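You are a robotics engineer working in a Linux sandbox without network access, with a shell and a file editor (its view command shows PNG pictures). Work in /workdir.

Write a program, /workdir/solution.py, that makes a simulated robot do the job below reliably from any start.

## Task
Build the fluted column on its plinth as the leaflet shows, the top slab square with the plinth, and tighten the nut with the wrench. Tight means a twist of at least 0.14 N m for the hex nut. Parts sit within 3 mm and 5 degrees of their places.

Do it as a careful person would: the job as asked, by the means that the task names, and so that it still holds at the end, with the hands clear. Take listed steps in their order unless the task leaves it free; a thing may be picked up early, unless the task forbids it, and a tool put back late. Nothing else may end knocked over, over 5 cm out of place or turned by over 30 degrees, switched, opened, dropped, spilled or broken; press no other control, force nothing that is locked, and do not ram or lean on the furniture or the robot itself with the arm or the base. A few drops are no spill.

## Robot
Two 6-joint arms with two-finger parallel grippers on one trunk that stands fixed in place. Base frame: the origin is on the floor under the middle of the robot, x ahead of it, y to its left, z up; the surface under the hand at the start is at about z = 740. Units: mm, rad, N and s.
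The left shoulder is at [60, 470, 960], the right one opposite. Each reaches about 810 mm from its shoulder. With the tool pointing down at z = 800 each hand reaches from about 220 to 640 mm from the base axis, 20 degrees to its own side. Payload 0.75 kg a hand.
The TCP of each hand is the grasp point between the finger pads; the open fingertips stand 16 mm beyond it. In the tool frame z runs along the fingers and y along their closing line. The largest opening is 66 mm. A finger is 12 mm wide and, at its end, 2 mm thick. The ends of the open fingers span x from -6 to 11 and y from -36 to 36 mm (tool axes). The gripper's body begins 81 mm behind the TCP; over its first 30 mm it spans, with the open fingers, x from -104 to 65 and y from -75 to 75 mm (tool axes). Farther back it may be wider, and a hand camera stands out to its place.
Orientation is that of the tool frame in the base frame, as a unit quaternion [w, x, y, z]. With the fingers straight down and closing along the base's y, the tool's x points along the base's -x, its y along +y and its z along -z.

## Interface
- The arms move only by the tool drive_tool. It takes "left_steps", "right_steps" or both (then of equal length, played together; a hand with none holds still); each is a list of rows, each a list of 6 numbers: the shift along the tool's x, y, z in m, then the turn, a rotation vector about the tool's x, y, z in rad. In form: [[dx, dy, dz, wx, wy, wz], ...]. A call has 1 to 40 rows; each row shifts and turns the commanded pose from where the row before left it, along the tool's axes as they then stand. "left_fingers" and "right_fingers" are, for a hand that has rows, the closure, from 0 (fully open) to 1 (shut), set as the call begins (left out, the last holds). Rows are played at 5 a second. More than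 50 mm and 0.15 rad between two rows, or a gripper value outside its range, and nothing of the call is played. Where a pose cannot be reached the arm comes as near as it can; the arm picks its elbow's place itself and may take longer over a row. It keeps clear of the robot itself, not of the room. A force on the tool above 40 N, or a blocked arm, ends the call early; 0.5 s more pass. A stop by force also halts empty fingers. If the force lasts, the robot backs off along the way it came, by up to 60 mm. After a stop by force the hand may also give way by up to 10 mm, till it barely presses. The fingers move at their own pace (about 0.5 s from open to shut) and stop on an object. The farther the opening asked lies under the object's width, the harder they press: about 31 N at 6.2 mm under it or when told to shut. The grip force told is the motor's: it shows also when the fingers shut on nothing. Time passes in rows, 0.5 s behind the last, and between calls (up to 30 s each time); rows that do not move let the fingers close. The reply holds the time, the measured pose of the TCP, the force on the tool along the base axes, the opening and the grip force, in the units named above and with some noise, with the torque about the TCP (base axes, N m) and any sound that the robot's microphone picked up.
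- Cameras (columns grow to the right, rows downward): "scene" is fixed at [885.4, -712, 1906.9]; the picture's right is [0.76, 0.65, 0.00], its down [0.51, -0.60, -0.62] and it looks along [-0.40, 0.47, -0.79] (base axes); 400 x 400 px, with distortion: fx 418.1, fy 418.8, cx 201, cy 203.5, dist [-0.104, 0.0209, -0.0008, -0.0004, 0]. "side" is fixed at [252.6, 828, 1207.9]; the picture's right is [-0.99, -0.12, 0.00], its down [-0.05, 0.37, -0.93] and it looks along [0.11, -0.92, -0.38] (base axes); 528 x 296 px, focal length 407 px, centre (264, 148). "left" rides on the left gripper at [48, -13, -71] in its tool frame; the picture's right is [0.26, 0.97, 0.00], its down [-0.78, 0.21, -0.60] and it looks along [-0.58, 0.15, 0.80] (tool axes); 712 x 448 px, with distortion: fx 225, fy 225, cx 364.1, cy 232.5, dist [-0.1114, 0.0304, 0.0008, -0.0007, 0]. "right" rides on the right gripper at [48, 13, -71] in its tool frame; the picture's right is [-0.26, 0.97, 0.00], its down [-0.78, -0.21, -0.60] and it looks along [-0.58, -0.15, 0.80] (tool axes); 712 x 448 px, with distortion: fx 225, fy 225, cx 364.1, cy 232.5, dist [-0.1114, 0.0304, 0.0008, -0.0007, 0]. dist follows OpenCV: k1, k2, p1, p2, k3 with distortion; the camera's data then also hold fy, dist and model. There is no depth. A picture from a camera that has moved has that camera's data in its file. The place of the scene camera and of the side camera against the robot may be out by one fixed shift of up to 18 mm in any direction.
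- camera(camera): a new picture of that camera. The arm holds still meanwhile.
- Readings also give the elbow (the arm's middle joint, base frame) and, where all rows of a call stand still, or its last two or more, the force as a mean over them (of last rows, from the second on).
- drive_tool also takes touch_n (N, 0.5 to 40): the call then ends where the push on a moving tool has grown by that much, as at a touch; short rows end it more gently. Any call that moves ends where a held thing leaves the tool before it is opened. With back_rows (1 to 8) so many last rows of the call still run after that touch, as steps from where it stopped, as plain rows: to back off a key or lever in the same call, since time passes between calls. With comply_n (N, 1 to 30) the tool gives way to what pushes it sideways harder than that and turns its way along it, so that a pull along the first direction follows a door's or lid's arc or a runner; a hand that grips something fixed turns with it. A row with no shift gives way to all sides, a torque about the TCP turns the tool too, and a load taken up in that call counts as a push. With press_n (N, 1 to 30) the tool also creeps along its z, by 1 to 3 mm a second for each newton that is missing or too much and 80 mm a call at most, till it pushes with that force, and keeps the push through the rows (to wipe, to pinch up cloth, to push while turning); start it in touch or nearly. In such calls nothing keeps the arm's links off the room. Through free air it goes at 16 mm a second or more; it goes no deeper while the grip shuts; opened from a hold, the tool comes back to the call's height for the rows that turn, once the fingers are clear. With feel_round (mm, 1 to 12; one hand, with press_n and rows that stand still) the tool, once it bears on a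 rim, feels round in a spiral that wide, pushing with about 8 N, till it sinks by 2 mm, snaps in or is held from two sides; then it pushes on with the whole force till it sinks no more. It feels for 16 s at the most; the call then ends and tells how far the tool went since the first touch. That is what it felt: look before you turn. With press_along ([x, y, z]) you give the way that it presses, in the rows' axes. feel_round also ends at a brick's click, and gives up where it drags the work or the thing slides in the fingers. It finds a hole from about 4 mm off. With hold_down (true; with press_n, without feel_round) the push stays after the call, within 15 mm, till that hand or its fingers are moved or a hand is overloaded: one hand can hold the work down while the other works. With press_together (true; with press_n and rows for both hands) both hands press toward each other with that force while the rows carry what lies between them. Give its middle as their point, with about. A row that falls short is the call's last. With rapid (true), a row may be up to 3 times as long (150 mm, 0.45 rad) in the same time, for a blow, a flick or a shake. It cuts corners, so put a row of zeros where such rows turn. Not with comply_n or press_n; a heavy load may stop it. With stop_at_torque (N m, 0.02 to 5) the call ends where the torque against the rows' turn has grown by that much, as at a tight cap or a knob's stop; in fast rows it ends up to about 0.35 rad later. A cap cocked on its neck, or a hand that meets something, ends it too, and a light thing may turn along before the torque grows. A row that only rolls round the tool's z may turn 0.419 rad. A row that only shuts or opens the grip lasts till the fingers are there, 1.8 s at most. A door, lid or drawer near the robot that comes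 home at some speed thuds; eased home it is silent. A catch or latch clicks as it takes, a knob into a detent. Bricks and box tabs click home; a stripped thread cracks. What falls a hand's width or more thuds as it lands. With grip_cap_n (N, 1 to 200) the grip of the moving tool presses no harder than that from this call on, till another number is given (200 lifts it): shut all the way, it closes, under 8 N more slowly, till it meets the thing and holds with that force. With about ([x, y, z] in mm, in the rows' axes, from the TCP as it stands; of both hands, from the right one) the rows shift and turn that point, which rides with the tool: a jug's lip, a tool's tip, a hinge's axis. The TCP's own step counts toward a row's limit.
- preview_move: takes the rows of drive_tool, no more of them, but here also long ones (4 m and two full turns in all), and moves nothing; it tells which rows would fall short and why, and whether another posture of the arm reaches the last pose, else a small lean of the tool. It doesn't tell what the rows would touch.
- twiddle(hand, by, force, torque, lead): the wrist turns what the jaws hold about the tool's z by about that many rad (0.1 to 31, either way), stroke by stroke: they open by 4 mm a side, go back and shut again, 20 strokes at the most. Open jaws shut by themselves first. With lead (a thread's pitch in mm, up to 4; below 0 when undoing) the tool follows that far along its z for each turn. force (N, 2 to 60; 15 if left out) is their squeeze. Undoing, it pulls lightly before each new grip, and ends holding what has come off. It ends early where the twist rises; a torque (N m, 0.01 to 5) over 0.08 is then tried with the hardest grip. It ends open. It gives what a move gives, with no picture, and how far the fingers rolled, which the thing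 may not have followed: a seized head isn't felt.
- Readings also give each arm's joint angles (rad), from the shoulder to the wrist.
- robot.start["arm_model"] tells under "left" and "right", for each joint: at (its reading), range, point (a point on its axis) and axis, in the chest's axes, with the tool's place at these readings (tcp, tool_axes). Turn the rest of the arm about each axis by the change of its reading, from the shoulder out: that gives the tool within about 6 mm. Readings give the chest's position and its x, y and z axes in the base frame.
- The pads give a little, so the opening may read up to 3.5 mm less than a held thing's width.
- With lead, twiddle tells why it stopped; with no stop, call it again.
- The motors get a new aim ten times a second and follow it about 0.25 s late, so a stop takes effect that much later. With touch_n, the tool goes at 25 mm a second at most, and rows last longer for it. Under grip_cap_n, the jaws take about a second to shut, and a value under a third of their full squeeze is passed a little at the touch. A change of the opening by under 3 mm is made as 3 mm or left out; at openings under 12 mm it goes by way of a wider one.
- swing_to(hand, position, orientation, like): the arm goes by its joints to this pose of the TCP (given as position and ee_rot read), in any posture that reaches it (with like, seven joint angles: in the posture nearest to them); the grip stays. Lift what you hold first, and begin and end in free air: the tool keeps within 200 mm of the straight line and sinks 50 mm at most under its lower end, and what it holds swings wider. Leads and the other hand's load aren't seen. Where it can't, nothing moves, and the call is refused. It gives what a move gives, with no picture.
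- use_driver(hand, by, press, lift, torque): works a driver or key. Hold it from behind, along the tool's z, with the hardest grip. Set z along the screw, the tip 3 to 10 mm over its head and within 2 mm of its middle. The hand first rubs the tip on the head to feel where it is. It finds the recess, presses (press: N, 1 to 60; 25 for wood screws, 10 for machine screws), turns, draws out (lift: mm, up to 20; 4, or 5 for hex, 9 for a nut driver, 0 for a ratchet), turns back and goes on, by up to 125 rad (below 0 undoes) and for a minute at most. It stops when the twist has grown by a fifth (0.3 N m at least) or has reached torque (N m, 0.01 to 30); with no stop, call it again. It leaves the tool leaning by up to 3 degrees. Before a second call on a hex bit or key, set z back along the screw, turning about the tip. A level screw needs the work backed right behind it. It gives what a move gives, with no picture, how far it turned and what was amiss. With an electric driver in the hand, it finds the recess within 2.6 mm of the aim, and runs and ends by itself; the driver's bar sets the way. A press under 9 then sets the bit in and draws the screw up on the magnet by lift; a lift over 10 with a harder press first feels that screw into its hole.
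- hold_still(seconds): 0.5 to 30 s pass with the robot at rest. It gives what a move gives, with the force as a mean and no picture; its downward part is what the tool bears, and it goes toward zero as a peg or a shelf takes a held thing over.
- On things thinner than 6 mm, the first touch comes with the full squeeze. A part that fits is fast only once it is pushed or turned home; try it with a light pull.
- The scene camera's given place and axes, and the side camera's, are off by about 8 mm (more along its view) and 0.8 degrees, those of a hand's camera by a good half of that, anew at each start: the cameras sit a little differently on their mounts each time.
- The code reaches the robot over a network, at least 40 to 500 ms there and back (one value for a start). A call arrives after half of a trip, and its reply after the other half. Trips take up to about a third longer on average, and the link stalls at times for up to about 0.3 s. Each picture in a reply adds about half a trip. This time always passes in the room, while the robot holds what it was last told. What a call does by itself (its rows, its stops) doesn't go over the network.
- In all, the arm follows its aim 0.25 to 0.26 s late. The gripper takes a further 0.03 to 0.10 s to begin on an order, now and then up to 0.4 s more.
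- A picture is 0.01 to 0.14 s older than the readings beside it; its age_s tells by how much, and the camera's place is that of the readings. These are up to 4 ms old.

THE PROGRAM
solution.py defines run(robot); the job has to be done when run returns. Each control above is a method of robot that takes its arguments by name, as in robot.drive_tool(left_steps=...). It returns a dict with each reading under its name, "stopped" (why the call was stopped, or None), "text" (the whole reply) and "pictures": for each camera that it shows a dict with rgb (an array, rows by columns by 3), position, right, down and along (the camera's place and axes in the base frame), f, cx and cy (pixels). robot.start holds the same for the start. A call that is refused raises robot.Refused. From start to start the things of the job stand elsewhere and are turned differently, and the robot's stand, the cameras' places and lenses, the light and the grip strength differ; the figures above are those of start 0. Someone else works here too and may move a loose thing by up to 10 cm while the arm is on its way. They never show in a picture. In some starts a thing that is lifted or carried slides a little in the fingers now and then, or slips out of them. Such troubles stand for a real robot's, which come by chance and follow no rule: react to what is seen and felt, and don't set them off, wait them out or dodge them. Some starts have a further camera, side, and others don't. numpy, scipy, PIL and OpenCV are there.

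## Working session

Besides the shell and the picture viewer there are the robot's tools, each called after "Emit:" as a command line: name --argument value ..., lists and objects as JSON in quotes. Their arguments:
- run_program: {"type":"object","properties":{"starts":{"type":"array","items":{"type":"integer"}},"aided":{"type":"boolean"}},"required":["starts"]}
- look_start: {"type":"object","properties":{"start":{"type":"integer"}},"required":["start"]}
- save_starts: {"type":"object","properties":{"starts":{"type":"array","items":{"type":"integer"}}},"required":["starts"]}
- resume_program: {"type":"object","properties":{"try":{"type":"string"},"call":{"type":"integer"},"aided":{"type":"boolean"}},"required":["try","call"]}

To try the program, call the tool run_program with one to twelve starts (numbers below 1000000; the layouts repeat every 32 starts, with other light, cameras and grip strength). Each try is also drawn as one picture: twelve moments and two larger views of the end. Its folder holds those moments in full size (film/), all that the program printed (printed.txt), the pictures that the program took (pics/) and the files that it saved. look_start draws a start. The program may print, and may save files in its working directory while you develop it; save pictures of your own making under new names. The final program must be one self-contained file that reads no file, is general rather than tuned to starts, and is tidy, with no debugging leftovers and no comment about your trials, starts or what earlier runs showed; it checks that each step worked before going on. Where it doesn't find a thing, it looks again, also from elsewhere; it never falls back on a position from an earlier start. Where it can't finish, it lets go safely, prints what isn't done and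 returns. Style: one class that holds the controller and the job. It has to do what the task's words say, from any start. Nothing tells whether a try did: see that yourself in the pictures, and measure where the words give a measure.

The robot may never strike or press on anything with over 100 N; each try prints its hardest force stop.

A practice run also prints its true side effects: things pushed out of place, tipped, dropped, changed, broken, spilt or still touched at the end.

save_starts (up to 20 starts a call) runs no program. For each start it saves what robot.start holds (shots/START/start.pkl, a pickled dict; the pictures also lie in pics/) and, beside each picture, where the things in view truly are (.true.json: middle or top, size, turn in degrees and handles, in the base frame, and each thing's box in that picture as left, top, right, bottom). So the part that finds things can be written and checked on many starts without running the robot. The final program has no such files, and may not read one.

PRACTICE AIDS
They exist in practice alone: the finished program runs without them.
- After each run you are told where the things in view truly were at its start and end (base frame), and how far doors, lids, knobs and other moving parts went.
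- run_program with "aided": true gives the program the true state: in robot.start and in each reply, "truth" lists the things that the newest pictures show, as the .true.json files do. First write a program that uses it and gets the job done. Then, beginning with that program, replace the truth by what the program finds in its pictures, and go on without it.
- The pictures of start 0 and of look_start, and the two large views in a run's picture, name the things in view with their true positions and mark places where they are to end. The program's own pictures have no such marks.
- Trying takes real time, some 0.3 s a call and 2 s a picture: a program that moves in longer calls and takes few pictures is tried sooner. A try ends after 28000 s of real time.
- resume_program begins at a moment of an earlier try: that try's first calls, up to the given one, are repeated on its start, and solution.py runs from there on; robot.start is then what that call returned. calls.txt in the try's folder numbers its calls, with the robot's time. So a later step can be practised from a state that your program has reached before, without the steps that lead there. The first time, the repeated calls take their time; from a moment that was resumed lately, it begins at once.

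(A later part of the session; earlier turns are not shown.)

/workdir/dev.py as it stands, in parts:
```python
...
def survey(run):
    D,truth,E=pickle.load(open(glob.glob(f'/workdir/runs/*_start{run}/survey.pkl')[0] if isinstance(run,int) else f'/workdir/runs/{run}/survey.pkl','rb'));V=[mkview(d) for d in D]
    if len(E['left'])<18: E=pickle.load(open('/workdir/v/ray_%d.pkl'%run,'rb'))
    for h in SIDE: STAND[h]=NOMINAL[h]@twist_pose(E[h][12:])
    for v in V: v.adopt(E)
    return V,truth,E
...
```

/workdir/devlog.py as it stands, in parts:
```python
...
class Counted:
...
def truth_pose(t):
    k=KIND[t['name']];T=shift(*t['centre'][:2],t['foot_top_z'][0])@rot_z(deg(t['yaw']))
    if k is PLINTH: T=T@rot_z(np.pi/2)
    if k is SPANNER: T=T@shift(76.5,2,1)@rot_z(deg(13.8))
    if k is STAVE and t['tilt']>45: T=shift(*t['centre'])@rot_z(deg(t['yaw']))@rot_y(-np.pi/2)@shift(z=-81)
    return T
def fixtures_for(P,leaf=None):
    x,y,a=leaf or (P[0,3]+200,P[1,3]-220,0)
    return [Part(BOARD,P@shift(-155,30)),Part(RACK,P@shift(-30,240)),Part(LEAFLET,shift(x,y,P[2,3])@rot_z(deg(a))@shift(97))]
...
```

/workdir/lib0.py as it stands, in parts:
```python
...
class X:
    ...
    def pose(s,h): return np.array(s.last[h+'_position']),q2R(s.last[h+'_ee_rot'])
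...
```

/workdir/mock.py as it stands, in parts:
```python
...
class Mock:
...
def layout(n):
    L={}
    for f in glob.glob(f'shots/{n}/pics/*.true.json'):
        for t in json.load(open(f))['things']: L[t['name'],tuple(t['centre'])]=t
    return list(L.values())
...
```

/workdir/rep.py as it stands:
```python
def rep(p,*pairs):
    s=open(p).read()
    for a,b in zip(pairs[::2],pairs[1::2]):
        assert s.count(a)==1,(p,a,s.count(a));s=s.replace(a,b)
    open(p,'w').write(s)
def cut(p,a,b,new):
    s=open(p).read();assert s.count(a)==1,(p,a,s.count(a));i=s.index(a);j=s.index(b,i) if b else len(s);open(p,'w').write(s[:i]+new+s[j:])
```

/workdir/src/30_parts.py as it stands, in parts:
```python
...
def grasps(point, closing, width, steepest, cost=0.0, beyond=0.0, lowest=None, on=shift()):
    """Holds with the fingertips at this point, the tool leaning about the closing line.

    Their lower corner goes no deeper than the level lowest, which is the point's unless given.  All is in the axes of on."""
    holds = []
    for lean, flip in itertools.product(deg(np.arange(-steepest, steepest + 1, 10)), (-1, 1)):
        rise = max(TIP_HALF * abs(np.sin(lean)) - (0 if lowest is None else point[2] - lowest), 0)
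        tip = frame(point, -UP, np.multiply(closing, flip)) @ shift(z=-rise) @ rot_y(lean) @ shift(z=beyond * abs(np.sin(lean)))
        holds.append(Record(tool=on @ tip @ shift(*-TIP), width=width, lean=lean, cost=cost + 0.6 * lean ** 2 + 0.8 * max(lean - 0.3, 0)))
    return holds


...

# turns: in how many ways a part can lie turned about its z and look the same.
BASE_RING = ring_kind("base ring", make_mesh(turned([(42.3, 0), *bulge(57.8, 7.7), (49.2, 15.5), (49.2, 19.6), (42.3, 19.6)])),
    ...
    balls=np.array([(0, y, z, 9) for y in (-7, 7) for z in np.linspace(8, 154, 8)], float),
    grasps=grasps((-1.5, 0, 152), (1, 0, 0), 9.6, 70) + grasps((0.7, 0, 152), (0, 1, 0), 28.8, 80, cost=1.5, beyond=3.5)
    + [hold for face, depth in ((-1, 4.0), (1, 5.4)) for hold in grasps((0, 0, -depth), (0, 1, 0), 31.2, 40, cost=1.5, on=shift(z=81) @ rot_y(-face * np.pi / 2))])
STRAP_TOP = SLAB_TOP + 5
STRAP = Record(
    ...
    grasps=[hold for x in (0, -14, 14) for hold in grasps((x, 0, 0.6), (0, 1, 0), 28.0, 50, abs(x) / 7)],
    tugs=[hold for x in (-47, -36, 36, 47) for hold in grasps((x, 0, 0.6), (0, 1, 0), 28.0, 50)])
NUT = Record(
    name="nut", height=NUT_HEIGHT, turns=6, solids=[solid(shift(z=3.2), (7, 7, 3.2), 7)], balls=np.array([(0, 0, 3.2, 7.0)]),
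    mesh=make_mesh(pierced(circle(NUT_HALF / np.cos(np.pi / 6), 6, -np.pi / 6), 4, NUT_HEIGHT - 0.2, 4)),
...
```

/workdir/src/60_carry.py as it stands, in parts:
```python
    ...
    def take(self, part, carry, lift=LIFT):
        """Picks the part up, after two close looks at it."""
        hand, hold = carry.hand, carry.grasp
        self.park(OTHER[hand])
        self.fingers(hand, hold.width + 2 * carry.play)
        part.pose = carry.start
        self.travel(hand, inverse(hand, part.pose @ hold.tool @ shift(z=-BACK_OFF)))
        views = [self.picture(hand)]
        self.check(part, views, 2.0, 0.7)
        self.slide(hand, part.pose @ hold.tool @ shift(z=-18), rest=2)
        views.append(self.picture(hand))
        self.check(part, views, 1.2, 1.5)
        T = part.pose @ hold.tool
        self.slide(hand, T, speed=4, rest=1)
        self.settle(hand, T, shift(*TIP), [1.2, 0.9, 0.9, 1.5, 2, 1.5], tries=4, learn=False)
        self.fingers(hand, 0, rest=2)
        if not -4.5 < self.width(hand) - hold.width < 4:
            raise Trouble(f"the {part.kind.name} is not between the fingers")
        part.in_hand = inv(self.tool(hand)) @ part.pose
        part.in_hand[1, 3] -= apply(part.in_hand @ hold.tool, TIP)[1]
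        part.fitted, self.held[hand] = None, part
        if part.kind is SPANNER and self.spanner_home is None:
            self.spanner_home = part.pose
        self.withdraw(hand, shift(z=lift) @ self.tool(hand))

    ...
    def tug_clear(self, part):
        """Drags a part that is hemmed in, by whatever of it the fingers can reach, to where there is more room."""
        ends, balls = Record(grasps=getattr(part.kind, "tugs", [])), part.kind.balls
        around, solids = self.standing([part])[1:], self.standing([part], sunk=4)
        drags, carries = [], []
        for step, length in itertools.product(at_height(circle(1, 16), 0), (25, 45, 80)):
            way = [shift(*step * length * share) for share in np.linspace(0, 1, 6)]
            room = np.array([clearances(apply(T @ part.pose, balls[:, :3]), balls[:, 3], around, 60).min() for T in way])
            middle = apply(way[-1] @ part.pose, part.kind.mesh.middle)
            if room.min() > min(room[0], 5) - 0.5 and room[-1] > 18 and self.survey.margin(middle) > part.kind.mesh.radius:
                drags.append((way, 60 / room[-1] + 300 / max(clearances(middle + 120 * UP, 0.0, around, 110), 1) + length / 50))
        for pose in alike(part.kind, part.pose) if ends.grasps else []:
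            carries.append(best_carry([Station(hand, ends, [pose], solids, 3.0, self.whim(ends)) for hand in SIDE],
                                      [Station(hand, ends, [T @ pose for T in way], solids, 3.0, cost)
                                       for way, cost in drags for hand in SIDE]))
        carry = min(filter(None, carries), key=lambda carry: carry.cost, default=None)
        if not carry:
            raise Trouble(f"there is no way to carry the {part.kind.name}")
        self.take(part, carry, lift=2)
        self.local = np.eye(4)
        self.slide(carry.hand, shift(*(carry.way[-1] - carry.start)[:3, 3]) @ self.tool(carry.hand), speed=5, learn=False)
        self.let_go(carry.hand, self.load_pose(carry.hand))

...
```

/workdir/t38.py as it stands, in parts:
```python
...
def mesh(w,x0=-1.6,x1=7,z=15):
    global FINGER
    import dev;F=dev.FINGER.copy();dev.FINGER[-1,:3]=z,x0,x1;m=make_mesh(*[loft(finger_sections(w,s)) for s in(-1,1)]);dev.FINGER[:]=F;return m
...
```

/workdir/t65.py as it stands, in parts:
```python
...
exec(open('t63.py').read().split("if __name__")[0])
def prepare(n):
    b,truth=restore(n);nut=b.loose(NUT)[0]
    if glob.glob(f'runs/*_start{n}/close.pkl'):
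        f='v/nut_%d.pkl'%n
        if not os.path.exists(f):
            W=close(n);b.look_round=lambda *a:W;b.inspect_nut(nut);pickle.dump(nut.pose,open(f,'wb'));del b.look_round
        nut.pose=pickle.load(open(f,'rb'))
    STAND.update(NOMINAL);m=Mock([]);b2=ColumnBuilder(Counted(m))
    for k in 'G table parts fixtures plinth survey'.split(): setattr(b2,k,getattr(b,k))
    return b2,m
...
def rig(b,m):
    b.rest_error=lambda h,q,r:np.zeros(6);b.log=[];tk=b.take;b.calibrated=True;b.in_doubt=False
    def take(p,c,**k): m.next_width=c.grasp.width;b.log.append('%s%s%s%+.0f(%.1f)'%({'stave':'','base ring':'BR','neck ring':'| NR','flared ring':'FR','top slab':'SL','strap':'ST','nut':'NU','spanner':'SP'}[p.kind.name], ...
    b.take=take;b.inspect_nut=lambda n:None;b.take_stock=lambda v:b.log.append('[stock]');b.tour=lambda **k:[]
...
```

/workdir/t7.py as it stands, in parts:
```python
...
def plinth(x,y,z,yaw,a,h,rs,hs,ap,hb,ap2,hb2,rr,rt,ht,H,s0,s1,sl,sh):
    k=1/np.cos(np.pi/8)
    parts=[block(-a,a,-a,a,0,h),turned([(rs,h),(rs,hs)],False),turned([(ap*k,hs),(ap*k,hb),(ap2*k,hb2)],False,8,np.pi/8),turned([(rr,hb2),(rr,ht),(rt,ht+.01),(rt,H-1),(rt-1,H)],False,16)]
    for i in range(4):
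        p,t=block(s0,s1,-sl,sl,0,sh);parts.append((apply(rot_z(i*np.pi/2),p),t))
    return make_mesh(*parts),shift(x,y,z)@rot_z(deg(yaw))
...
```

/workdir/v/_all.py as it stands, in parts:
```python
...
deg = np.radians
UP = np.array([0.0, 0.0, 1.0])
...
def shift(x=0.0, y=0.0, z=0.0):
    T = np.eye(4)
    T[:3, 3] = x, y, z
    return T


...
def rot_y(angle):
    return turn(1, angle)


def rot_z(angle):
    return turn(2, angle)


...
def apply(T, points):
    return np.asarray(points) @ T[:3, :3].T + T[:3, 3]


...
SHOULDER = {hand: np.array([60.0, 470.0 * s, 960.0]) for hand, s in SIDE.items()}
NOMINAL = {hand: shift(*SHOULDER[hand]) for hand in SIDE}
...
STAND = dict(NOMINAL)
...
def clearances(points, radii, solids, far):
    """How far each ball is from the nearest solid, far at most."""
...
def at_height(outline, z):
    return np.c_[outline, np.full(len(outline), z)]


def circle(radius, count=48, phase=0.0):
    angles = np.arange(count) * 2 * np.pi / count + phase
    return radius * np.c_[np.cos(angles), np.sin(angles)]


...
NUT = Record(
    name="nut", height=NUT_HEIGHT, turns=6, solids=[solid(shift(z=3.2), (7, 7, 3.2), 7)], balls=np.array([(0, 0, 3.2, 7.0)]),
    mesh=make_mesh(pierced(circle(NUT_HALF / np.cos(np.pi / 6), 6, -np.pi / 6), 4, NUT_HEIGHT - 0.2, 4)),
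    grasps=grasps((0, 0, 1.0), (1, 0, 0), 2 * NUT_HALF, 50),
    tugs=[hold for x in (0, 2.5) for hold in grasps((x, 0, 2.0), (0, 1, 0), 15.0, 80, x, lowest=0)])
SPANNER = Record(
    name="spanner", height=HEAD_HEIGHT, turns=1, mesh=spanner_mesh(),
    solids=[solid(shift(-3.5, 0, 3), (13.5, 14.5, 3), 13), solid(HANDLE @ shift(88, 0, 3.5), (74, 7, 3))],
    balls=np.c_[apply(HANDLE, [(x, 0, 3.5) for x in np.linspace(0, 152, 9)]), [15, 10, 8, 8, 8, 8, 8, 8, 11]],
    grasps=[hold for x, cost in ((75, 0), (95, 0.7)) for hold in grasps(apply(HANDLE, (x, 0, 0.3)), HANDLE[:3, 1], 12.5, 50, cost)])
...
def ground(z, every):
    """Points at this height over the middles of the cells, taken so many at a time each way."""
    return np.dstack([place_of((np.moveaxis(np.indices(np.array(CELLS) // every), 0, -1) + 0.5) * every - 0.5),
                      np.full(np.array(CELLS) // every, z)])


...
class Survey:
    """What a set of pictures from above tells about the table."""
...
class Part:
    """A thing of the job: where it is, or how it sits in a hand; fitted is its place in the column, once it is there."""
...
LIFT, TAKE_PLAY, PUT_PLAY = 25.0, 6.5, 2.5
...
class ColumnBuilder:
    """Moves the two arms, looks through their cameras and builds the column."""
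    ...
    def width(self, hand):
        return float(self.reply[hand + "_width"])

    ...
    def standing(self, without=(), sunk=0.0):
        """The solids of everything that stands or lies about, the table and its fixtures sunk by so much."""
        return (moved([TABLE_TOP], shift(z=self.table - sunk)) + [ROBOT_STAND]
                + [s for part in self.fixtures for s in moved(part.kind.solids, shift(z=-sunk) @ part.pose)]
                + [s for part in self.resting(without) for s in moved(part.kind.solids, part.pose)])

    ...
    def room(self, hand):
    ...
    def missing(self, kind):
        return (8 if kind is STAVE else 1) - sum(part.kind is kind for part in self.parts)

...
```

```bash
cd /workdir && python3 - <<'EOF'
from rep import *
cut('src/30_parts.py','    grasps=grasps((-1.5, 0, 152)','STRAP_TOP =','''    grasps=stave_grasps())
''')
rep('src/30_parts.py','''# turns: in how many ways''','''def stave_grasps():
    """By the tenon's faces; by its edges, also askew; and by the shaft's edges from the front or the back."""
    holds = grasps((-1.5, 0, 152), (1, 0, 0), 9.6, 70) + grasps((0.7, 0, 152), (0, 1, 0), 28.8, 130, cost=1.5, beyond=3.5)
    for skew in deg([-20, 20]):
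        askew = grasps((0, 0, 0), (0, 1, 0), 27.0, 80, cost=4.0, beyond=8.0, on=shift(0.7, 0, 152) @ rot_z(skew))
        holds += [hold for hold in askew if abs(hold.lean) > 0.8]
    for (face, depth), (along, cost) in itertools.product(((-1, 4.0), (1, 5.4)), ((81, 2.0), (22, 3.5))):
        holds += grasps((0, 0, -depth), (0, 1, 0), 31.2, 40, cost, on=shift(z=along) @ rot_y(-face * np.pi / 2))
    return holds


# turns: in how many ways''')
rep('src/30_parts.py',"cost=cost + 0.6 * lean ** 2 + 0.8 * max(lean - 0.3, 0)))","cost=cost + 0.6 * steep ** 2 + 0.8 * steep * (lean > 0.3)))",
"        rise = max(","        steep, rise = min(abs(lean), 1.4), max(")
s=open('src/30_parts.py').read().replace("cost=cost + 0.6 * steep ** 2 + 0.8 * steep * (lean > 0.3)))","cost=cost + 0.6 * steep ** 2 + 0.8 * np.clip(lean - 0.3, 0, 1.1)))");open('src/30_parts.py','w').write(s)
EOF
sed -i "s/'M' if c.grasp.width>30 else 'B' if/'M' if c.grasp.width>30 else 'K' if c.grasp.width==27 else 'B' if/" t65.py
(timeout 560 python3 t65.py 63 38 51 52 72 73 79 > o1.txt 2>&1 & timeout 560 python3 t65.py 75 4 83 92 71 93 > o2.txt 2>&1; wait); cat o1.txt o2.txt
```

```text
63 [471.  42.] BRr-30(5.1) ST*r-30(4.8) lA-30(2.5) lA-20(2.7) lA-20(2.7) lA+10(3.2) lA-40(4.6) lA-50(4.7) *lB-40(10.9) lA+10(6.0) *lB-90(13.6) rA-30(3.8) | NRr-40(3.9) FRr-40(3.5) SLr-40(3.2) STr-50(3.5) NUr-40(5.5) sweep 120 lean -40 SPl-10(3.5) [The column is built and its nut is tight.] calls 365 t 641 cpu 15
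38 [517.  -9.] BRr-30(5.0) rK-60(9.1) lA-40(2.8) lA-40(3.5) lA-40(3.2) lA-30(4.0) lB-40(7.4) *lB-70(13.6) lA-60(6.7) *lB+40(11.0) rA-30(3.6) | NRr-30(3.7) ST*r-20(5.5) FRr-30(3.4) SLr-40(3.2) STr-50(3.6) NUr-40(5.2) sweep 60 lean -40 SPl-30(4.9) [The column is built and its nut is tight.] calls 362 t 636 cpu 15
51 [514. -13.] BRr-30(4.9) lA-40(2.8) lA-50(3.5) lA+30(3.8) lA-30(4.6) lB-50(6.5) lB-40(7.1) lA-60(7.7) *rM+10(9.8) rA-30(3.7) | NRr-30(3.7) FRr-30(3.4) SLr-40(3.1) STl-50(3.7) NUr-40(7.7) sweep 60 lean -40 SPl-30(4.9) [The column is built and its nut is tight.] calls 331 t 581 cpu 16
52 [ 467. -106.] BRr-30(4.7) rA-30(2.8) rA+0(3.0) rA-40(3.2) lA-50(3.7) lA-50(4.2) rA-40(4.6) lA-50(4.7) lB-40(7.2) | NRr+20(3.1) FRr-20(2.5) SLr-10(2.6) ST~r-40(9.6) STr+10(2.8) NUr-30(3.0) sweep 180 lean 0 SPr+10(3.1) [The column is built and its nut is tight.] calls 327 t 587 cpu 12
72 [468.  44.] BRr-30(5.1) lA-30(2.5) lA+20(2.6) lA-20(2.6) lA-20(2.7) rA-60(3.8) lA-40(4.1) lB-30(7.2) *lB-40(9.1) rA-30(3.6) | NRr-40(3.8) FRr-40(3.3) SLr-40(3.1) STl-30(2.7) NUl-20(5.4) sweep 120 lean -40 SPl-10(3.3) [The column is built and its nut is tight.] calls 333 t 579 cpu 13
73 [463.  42.] BRr-30(5.1) lA-30(2.4) lA-20(2.6) lA-20(2.6) rA-30(3.0) lA-40(3.3) lA-10(3.6) lA-30(4.1) lA-40(4.1) | NRr-30(3.7) ST*r-20(6.3) FRr-30(3.3) SLr-40(3.1) STr-40(3.4) NUl-30(3.8) sweep 120 lean -30 SPl-10(3.3) [The column is built and its nut is tight.] calls 331 t 572 cpu 11
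79 [463. -18.] BRr-30(4.8) lA-40(2.6) lA-40(2.7) rA-30(3.1) lA-30(3.8) lA-30(4.2) lA-50(5.4) lB-30(6.7) rB-40(6.9) | NRr-30(3.3) FRr-30(2.9) SLr-30(3.0) STl-30(6.0) [Looking again, because there is no way to carry the nut.] [stock] [Looking again, because there is no way to carry the nut.] [Not done: fit the nut, run the nut down, tighten the nut.] calls 258 t 447 cpu 12
75 [461.  40.] *rB-30(4.4) BRr-30(5.0) lA-30(2.5) lA+20(2.6) lA+20(2.7) lA-20(3.2) lA-10(3.8) rA+30(4.7) *lB-40(8.8) lA-30(3.9) *lM-10(11.2) *lB-50(9.5) rA-30(3.6) | NRr-30(3.7) FRr-30(3.2) SLr-40(3.1) [Looking again, because there is no way to carry the strap.] [stock] [Looking again, because there is no way to carry the strap.] [Not done: fit the strap, fit the nut, run the nut down, tighten the nut.] calls 304 t 541 cpu 23
4 [558. -64.] BRr-30(5.0) rA-40(3.0) rA-40(3.3) lA-50(3.3) rA-50(4.7) lA-50(5.4) lA-60(6.2) lB-40(7.2) *lB-50(18.8) rA-70(10.0) | NRr-30(3.7) FRr-30(3.4) SLr-40(3.7) STr-50(3.8) NUr-30(6.0) sweep 60 lean -40 SP*r-20(8.6) SPr-30(4.8) SPr-20(2.9) [The column is built and its nut is tight.] calls 370 t 652 cpu 12
83 [514. -13.] BRr-30(4.9) NU*r-40(6.9) lA-40(2.8) lA-50(3.5) lA+30(3.8) lA-30(4.6) lB-50(6.6) lA-60(7.1) lB-40(7.1) *rM+10(9.9) rA-30(3.7) | NRr-30(3.8) FRr-30(3.5) SLr-40(3.1) STl-50(3.9) NUr-40(5.1) sweep 60 lean -40 SPl-30(4.9) [The column is built and its nut is tight.] calls 348 t 606 cpu 13
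92 [471.  34.] BRr-30(5.0) lA-30(2.6) lA+20(2.7) lA-20(2.7) lA-20(3.0) lA-40(4.5) lA-40(4.6) lB-30(6.7) *lA-40(8.3) rA-30(3.5) | NRr-30(3.7) FRr-30(3.3) SLr-40(3.2) STl-40(4.6) NUl-30(4.0) sweep 120 lean -40 SPl-10(3.6) [The column is built and its nut is tight.] calls 329 t 574 cpu 12
71 [415. -13.] BRr-30(4.8) lA-30(2.5) lA-30(2.6) lA-30(2.6) rA-20(2.7) lA-20(3.3) rA-40(3.6) lA-30(4.0) lA-50(4.6) | NRr-20(3.3) ST*r-20(5.3) FRr-20(2.7) SLr-30(2.6) STr-30(2.7) NUr-30(3.9) sweep 120 lean -40 SPl-10(3.7) [The column is built and its nut is tight.] calls 336 t 593 cpu 12
93 [516.  37.] BRr-30(6.8) rA-70(4.9) lA-30(2.6) lA-40(3.0) lA-30(3.4) lB-40(5.1) lA-50(5.2) lA-50(5.4) rA-50(5.8) | NRr-40(4.0) FRr-40(3.9) SLr-50(3.9) STr-50(4.5) NUr-40(6.7) sweep 60 lean -50 SPl-20(4.6) [The column is built and its nut is tight.] calls 313 t 550 cpu 10
```

```bash
cd /workdir && python3 t66.py 79 75 ; python3 - <<'EOF'
from rep import *
rep('t65.py','''def prepare(n):
''','''def from_truth(n):
    STAND.update(NOMINAL);L=layout(n);m=Mock([]);b=ColumnBuilder(Counted(m));b.G=np.eye(4)
    for t in sorted(L,key=lambda t:t['name']!='column plinth'):
        if t['name'] in KIND: b.parts.append(Part(KIND[t['name']],truth_pose(t)))
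    b.plinth=b.parts[0];b.plinth.fitted=P=b.plinth.pose;b.fixtures=fixtures_for(P,(P[0,3]+170,-230+P[1,3]*.5,0));b.survey=Survey.__new__(Survey)
    d=ground(0,1)[...,:2]-P[:2,3];b.survey.inland=np.min([d[...,0]+250,440-d[...,0],590-abs(ground(0,1)[...,1])],0)
    if b.missing(SPANNER): b.parts.append(Part(SPANNER,P@shift(-178,-24,17)@rot_z(deg(-76))))
    if b.missing(NUT): b.parts.append(Part(NUT,P@shift(-130,-30,5)))
    return b,m
def prepare(n):
    if n not in SURV: return from_truth(n)
''')
EOF
(timeout 560 python3 t65.py 2 3 5 10 12 14 16 18 > o1.txt 2>&1 & timeout 560 python3 t65.py 21 23 24 25 26 27 30 > o2.txt 2>&1; wait); cat o1.txt o2.txt | sed 's/\[The column is built and its nut is tight.\]/OK/'
```

```text
79 nut at [341. -19. 744.] x [0.85 0.53 0.  ] z [-0. -0.  1.] dist [563, 531]
    take left reach 64 free 0 [] bound 0.9 room -2.9 step 1 ball [ 9.02 15.44 10.    2.16] solid [308.  -5. 736.] [42.5  5.  17. ]
    take right reach 78 free 0 [] bound 0.9 room -24.3 step 2 ball [ -82.     -0.   -118.     39.36] solid [-50.   0. 801.] [228. 620.  31.]
    put left reach 4 free 4 [(13.0, -30)] 
    put right reach 30 free 30 [(13.0, -50), (13.0, -40), (13.0, -30), (13.0, -20), (13.0, 40), (13.0, 50)] 
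75 strap at [581. -41. 741.] x [-0.56  0.83  0.  ] z [ 0. -0.  1.] dist [730, 674]
    take left reach 4 free 0 [] bound 3.7 room -49.1 step 3 ball [   0.     20.   -128.     43.76] solid [486.  65. 831.] [ 6.3  14.8  62.65]
    take right reach 0 free 0 [] 
    put left reach 54 free 54 [(28.0, -50), (28.0, -40), (28.0, -30), (28.0, -20), (28.0, -10), (28.0, 10), (28.0, 20), (28.0, 30), (28.0, 40), (28.0, 50)] 
    put right reach 30 free 30 [(28.0, -50), (28.0, -40), (28.0, -30), (28.0, 30), (28.0, 40), (28.0, 50)] 
2 [415. -10.] BRr-30(4.8) ST*r-20(13.8) lA-30(2.5) lA-30(2.6) lA-20(2.7) lA-20(2.8) lA-30(3.8) lA-20(3.9) lA-50(4.6) *lB-40(8.7) rA-20(2.8) | NRr+20(3.3) FRr-20(2.7) SLr+20(2.7) STr+20(3.3) NUr-20(4.9) sweep 120 lean -40 SPl-10(3.5) OK calls 344 t 617 cpu 15
3 [415.  90.] BRl-30(5.1) lA-20(2.3) lA-30(2.4) lA+10(2.5) lA-20(2.5) lA-10(2.6) lA-10(2.9) lA-20(3.5) *lA-60(8.3) rA-30(3.7) | NRr-40(3.9) FRr-40(3.5) SLr-40(3.1) STl-10(6.7) NUl-20(3.3) sweep 180 lean 0 SPl+0(2.7) OK calls 325 t 581 cpu 13
5 [415. -60.] BRr-30(5.7) rA+10(2.6) rA-30(2.7) lA-30(2.8) rA-20(3.2) rA-40(3.2) rA-20(3.6) lA-50(4.5) lA-40(4.8) | NRr-20(3.1) FRr-20(2.6) SLr-20(2.5) STr+10(2.6) NUr-20(3.7) sweep 180 lean 0 SPr+0(3.4) OK calls 314 t 568 cpu 13
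10 [465.  40.] BRr-30(5.0) lA-30(2.5) lA+20(2.6) lA+20(2.7) lA-20(3.0) lB-30(4.4) rA-40(4.7) lA-30(4.7) rA-50(5.8) | NRr-30(3.7) FRr-40(3.4) SLr-40(3.1) STr-40(3.5) NUl-30(3.8) sweep 120 lean -40 SPl-10(3.4) OK calls 316 t 557 cpu 11
12 [415.  90.] BRl-30(5.5) lA-20(2.2) lA-20(2.3) lA-30(2.4) lA+10(2.4) lA-10(2.6) lA-20(2.9) rA-40(4.3) lB-40(7.2) | NRr-40(4.0) FRr-40(3.3) SLr-40(3.2) STr-50(3.4) NUl-20(2.9) sweep 180 lean 0 SPl+0(2.7) OK calls 312 t 557 cpu 12
14 [465.  40.] BRr-30(5.0) lA-30(2.4) lA-30(2.5) lA+20(2.6) lA-20(2.8) rA-30(3.8) lA-30(3.9) lA-40(4.6) *lA-40(7.9) rA-30(3.5) | NRr-30(3.7) FRr-40(3.4) SLr-40(3.3) STr-50(5.8) NUl-30(3.9) sweep 120 lean -40 SPl-10(3.4) OK calls 333 t 593 cpu 13
16 [465.  40.] BRr-30(5.1) lA-30(2.4) lA-20(2.7) lA-20(2.7) lA-20(3.0) rA-40(3.8) lA-30(4.0) lA-40(4.4) lB-30(7.2) | NRr-30(3.7) FRr-40(3.5) SLr-40(3.1) STr-40(3.4) NUl-30(3.6) sweep 120 lean -40 SPl-10(3.4) OK calls 316 t 548 cpu 11
18 [465.  40.] BRr-30(5.1) lA-20(2.6) lA-20(3.0) lA-30(3.2) lA-40(3.5) lB-30(4.2) lA-10(4.2) lA-40(4.5) lA-60(6.3) | NRr-30(3.7) FRr-40(3.4) SLr-40(3.3) STr-40(3.5) NUl-30(3.6) sweep 120 lean -40 SPl-10(3.4) OK calls 313 t 557 cpu 11
21 [415.  90.] BRr-30(5.3) lA+10(2.4) lA-20(2.3) lA-20(2.5) lA+0(2.6) lA-10(2.8) rA-40(3.9) rA-30(4.0) lA-30(4.2) | NRr-40(3.9) FRr-40(3.3) SLr-40(3.2) STl-30(2.8) NUl-20(3.1) sweep 180 lean 0 SPl+0(2.7) OK calls 314 t 551 cpu 12
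23 [465.  40.] BRr-30(5.0) lA-30(2.5) lA-30(2.5) lA+20(2.6) lA+20(2.6) lA-30(4.0) lA-10(4.1) lA-40(4.7) *lB-40(9.5) rA-30(3.6) | NRr-30(3.7) FRr-40(3.6) SLr-40(3.4) STl-30(3.9) NUl-20(6.4) sweep 120 lean -40 SPl-10(3.4) OK calls 329 t 582 cpu 12
24 [465. 240.] BRl-30(4.6) lA-20(2.2) lA-10(2.3) lA-10(2.3) lA+0(2.4) lA+20(2.5) lA-10(2.5) lA-10(2.6) lA-40(4.4) | NRl-40(4.6) FRl-30(3.1) SL*r-20(7.0) SLl-30(2.9) STl+0(3.0) NUl-20(2.8) sweep 180 lean 0 SPl+10(2.6) OK calls 326 t 574 cpu 11
25 [465.  40.] BRr-30(5.0) lA-30(2.6) lA-30(2.6) lA-20(2.8) lA+10(2.9) rA-40(3.1) lA+10(4.1) lA-30(4.1) lA-40(4.4) | NRr-30(3.7) FRr-30(3.3) SLr-40(3.4) STl-40(4.2) NUl-30(3.7) sweep 120 lean -40 SPl-10(3.4) OK calls 316 t 557 cpu 12
26 [465.  90.] BRl-30(5.3) lA-30(2.3) lA-20(2.5) lA+0(2.7) lA-10(2.7) lA-10(2.8) lA-20(3.5) lA-20(3.4) *lA-30(8.4) rA-40(4.4) | NRr-40(4.2) FRr-40(3.7) SLr-50(3.7) STr-50(6.9) NUl-20(3.8) sweep 120 lean -20 SPl+0(2.9) OK calls 325 t 575 cpu 12
27 [465. -60.] BRr-30(4.8) rA-30(2.6) lA-40(2.9) lA-50(3.1) lA-40(3.6) rA-50(4.4) lA-30(4.5) lA-60(5.7) lB-40(6.6) | NRr-20(3.2) FRr-20(2.7) SLr-20(2.9) [Looking again, because there is no way to carry the strap.] [stock] [Looking again, because there is no way to carry the strap.] [Not done: fit the strap, fit the nut, run the nut down, tighten the nut.] calls 235 t 420 cpu 11
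30 [465.  40.] BRr+30(9.4) lA-30(2.6) lA-30(2.7) lA+20(2.7) lA-40(3.3) lA+10(4.1) lB-30(4.4) lA-40(4.4) lA-50(4.7) | NRr-30(3.7) FRr-40(3.4) SLr-40(3.3) STl-30(4.7) NUl-20(5.6) sweep 120 lean -40 SPl-10(3.4) OK calls 313 t 548 cpu 12
```

```bash
cd /workdir && python3 - <<'EOF'
from rep import *
rep('src/30_parts.py','''    tugs=[hold for x in (-47, -36, 36, 47) for hold in grasps((x, 0, 0.6), (0, 1, 0), 28.0, 50)])
''','''    tugs=[hold for x in (-47, -36, 36, 47) for hold in grasps((x, 0, 0.6), (0, 1, 0), 28.0, 50)]
    + [hold for x in (-28, 0, 28) for skew in deg([-40, 40]) for hold in grasps((0, 0, 0.6), (0, 1, 0), 48.0, 50, 3, on=shift(x) @ rot_z(skew))])
''')
rep('src/60_carry.py','''        if not -4.5 < self.width(hand) - hold.width < 4:
''','''        if not (hold.width - 4.5 if lift == LIFT else 4) < self.width(hand) < hold.width + 4:
''',
'''        around, solids = self.standing([part])[1:], self.standing([part], sunk=4)
''','''        solids, lowest = self.standing([part], sunk=4), apply(part.pose, part.kind.mesh.points)[:, 2].min()
        around = [s for s in self.standing([part]) if s.pose[2, 3] + np.abs(s.pose[2, :3]) @ s.half > lowest + 3.5]
''',
'''itertools.product(at_height(circle(1, 16), 0), (25, 45, 80)):''','''itertools.product(at_height(circle(1, 16), 0), (25, 50, 90)):''',
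'''                drags.append((way, 60 / room[-1] + 300 / max(clearances(middle + 120 * UP, 0.0, around, 110), 1) + length / 50))
''','''                far = min(np.linalg.norm((middle - shoulder)[:2]) for shoulder in SHOULDER.values())
                drags.append((way, 60 / room[-1] + 300 / max(clearances(middle + 120 * UP, 0.0, around, 110), 1) + length / 50
                              + max(far - 550, 0) / 15))
''')
EOF
(timeout 560 python3 t65.py 79 75 65 52 > o1.txt 2>&1 & timeout 560 python3 t66.py 27 2 > o2.txt 2>&1; wait); cat o1.txt o2.txt | sed 's/\[The column is built and its nut is tight.\]/OK/'; grep -h -A12 'steel strap' shots/27/pics/*scene*.true.json | tr -d ' \n' | cut -c1-400
```

```text
79 [463. -18.] BRr-30(4.8) lA-40(2.6) lA-40(2.7) rA-30(3.1) lA-30(3.8) lA-30(4.2) lA-50(5.4) lB-30(6.7) rB-40(6.9) | NRr-30(3.3) FRr-30(2.9) SLr-30(3.0) STl-30(6.0) NU~r-30(13.0) NUl-30(5.9) sweep 60 lean -30 SPl-20(4.7) OK calls 332 t 585 cpu 15
75 [461.  40.] *rB-30(4.4) BRr-30(5.0) lA-30(2.5) lA+20(2.6) lA+20(2.7) lA-20(3.2) lA-10(3.8) rA+30(4.7) *lB-40(8.8) lA-30(3.9) *lM-10(11.2) *lB-50(9.5) rA-30(3.6) | NRr-30(3.7) FRr-30(3.2) SLr-40(3.1) [Looking again, because there is no way to carry the strap.] [stock] [Looking again, because there is no way to carry the strap.] [Not done: fit the strap, fit the nut, run the nut down, tighten the nut.] calls 304 t 541 cpu 27
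65 [465. 239.] BRl-30(4.7) lA+10(2.3) lA-20(2.2) lA-20(2.3) lA-10(2.4) lA-10(2.4) lA+10(2.5) lA+0(2.6) *lB-30(7.4) lA-10(2.6) | NRl-40(5.7) FRl-30(3.5) SL*r+10(6.5) SLl-20(2.7) STl-30(2.4) NU~l+60(10.2) NUl-10(2.7) sweep 180 lean 0 SPl+10(2.6) OK calls 357 t 631 cpu 19
52 [ 467. -106.] BRr-30(4.7) rA-30(2.8) rA+0(3.0) rA-40(3.2) lA-50(3.7) lA-50(4.2) rA-40(4.6) lA-50(4.7) lB-40(7.2) | NRr+20(3.1) FRr-20(2.5) SLr-10(2.6) ST~r-40(9.5) STr+10(2.7) NUr-30(3.0) sweep 180 lean 0 SPr+10(3.1) OK calls 328 t 587 cpu 13
27 strap at [587. 144. 740.] x [0.03 1.   0.  ] z [0. 0. 1.] dist [619, 809]
    take left reach 44 free 0 [] bound 2.7 room -9.0 step 1 ball [ 11.78 -30.4  -19.     8.67] solid [435. 180. 736.] [126.  61.  30.]
    take right reach 0 free 0 [] 
    put left reach 26 free 26 [(28.0, -50), (28.0, -40), (28.0, 30), (28.0, 40), (28.0, 50)] 
    put right reach 58 free 58 [(28.0, -50), (28.0, -40), (28.0, -30), (28.0, -20), (28.0, -10), (28.0, 10), (28.0, 20), (28.0, 30), (28.0, 40), (28.0, 50)] 
{"time_s":0.0,"things":[{"name":"flutedstave","centre":[419.0,282.0,821.0],"size":[13.0,32.0,162.0],"yaw":-137.0,"tilt":0,"foot_top_z":[740.0,902.0],"box":[140,130,152,172]},{"name":"flutedstave","centre":[297.0,208.0,821.0],"size":[13.0,32.0,162.0],"yaw":-169.0,"tilt":0,"foot_top_z":[740.0,902.0],"box":[108,143,120,191]},{"name":"flutedstave","centre":[483.0,73.0,821.0],"size":[13.0,32.0,162.0],"
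```

```bash
cd /workdir && ls && wc -l src/*
```

```text
E52.pkl
build.py
dev.py
devlog.py
errfit.py
lib0.py
mock.py
o1.txt
o2.txt
pics
plan1.pkl
plan1.py
rep.py
runs
sfm.py
shots
solution.py
src
src_011
src_014
src_015a
start0
t1.py
t10.py
t11.py
t12.py
t13.py
t14.py
t15.py
t16.py
t17.py
t18.py
t19.py
t2.py
t20.py
t21.py
t22.py
t23.py
t24.py
t25.py
t26.py
t27.py
t28.py
t29.py
t3.py
t30.py
t31.py
t32.py
t33.py
t34.py
t35.py
t36.py
t37.py
t38.py
t39.py
t4.py
t40.py
t41.py
t42.py
t43.py
t44.py
t45.py
t46.py
t47.py
t48.py
t49.py
t5.py
t50.py
t51.py
t52.py
t53.py
t54.py
t55.py
t56.py
t57.py
t58.py
t59.py
t6.py
t60.py
t61.py
t62.py
t63.py
t64.py
t65.py
t66.py
t67.py
t7.py
t8.py
t9.py
up.py
v
views6.pkl
wd.py
x10.py
x11.py
x12.py
x14.py
x7.py
x8.py
x9.py
   304 src/10_geom.py
    39 src/15_hand.py
   203 src/20_plan.py
   211 src/25_mesh.py
   137 src/30_parts.py
   143 src/40_find.py
   393 src/50_ctrl.py
   138 src/55_stock.py
   306 src/60_carry.py
   231 src/70_job.py
    85 src/80_run.py
  2190 total
```

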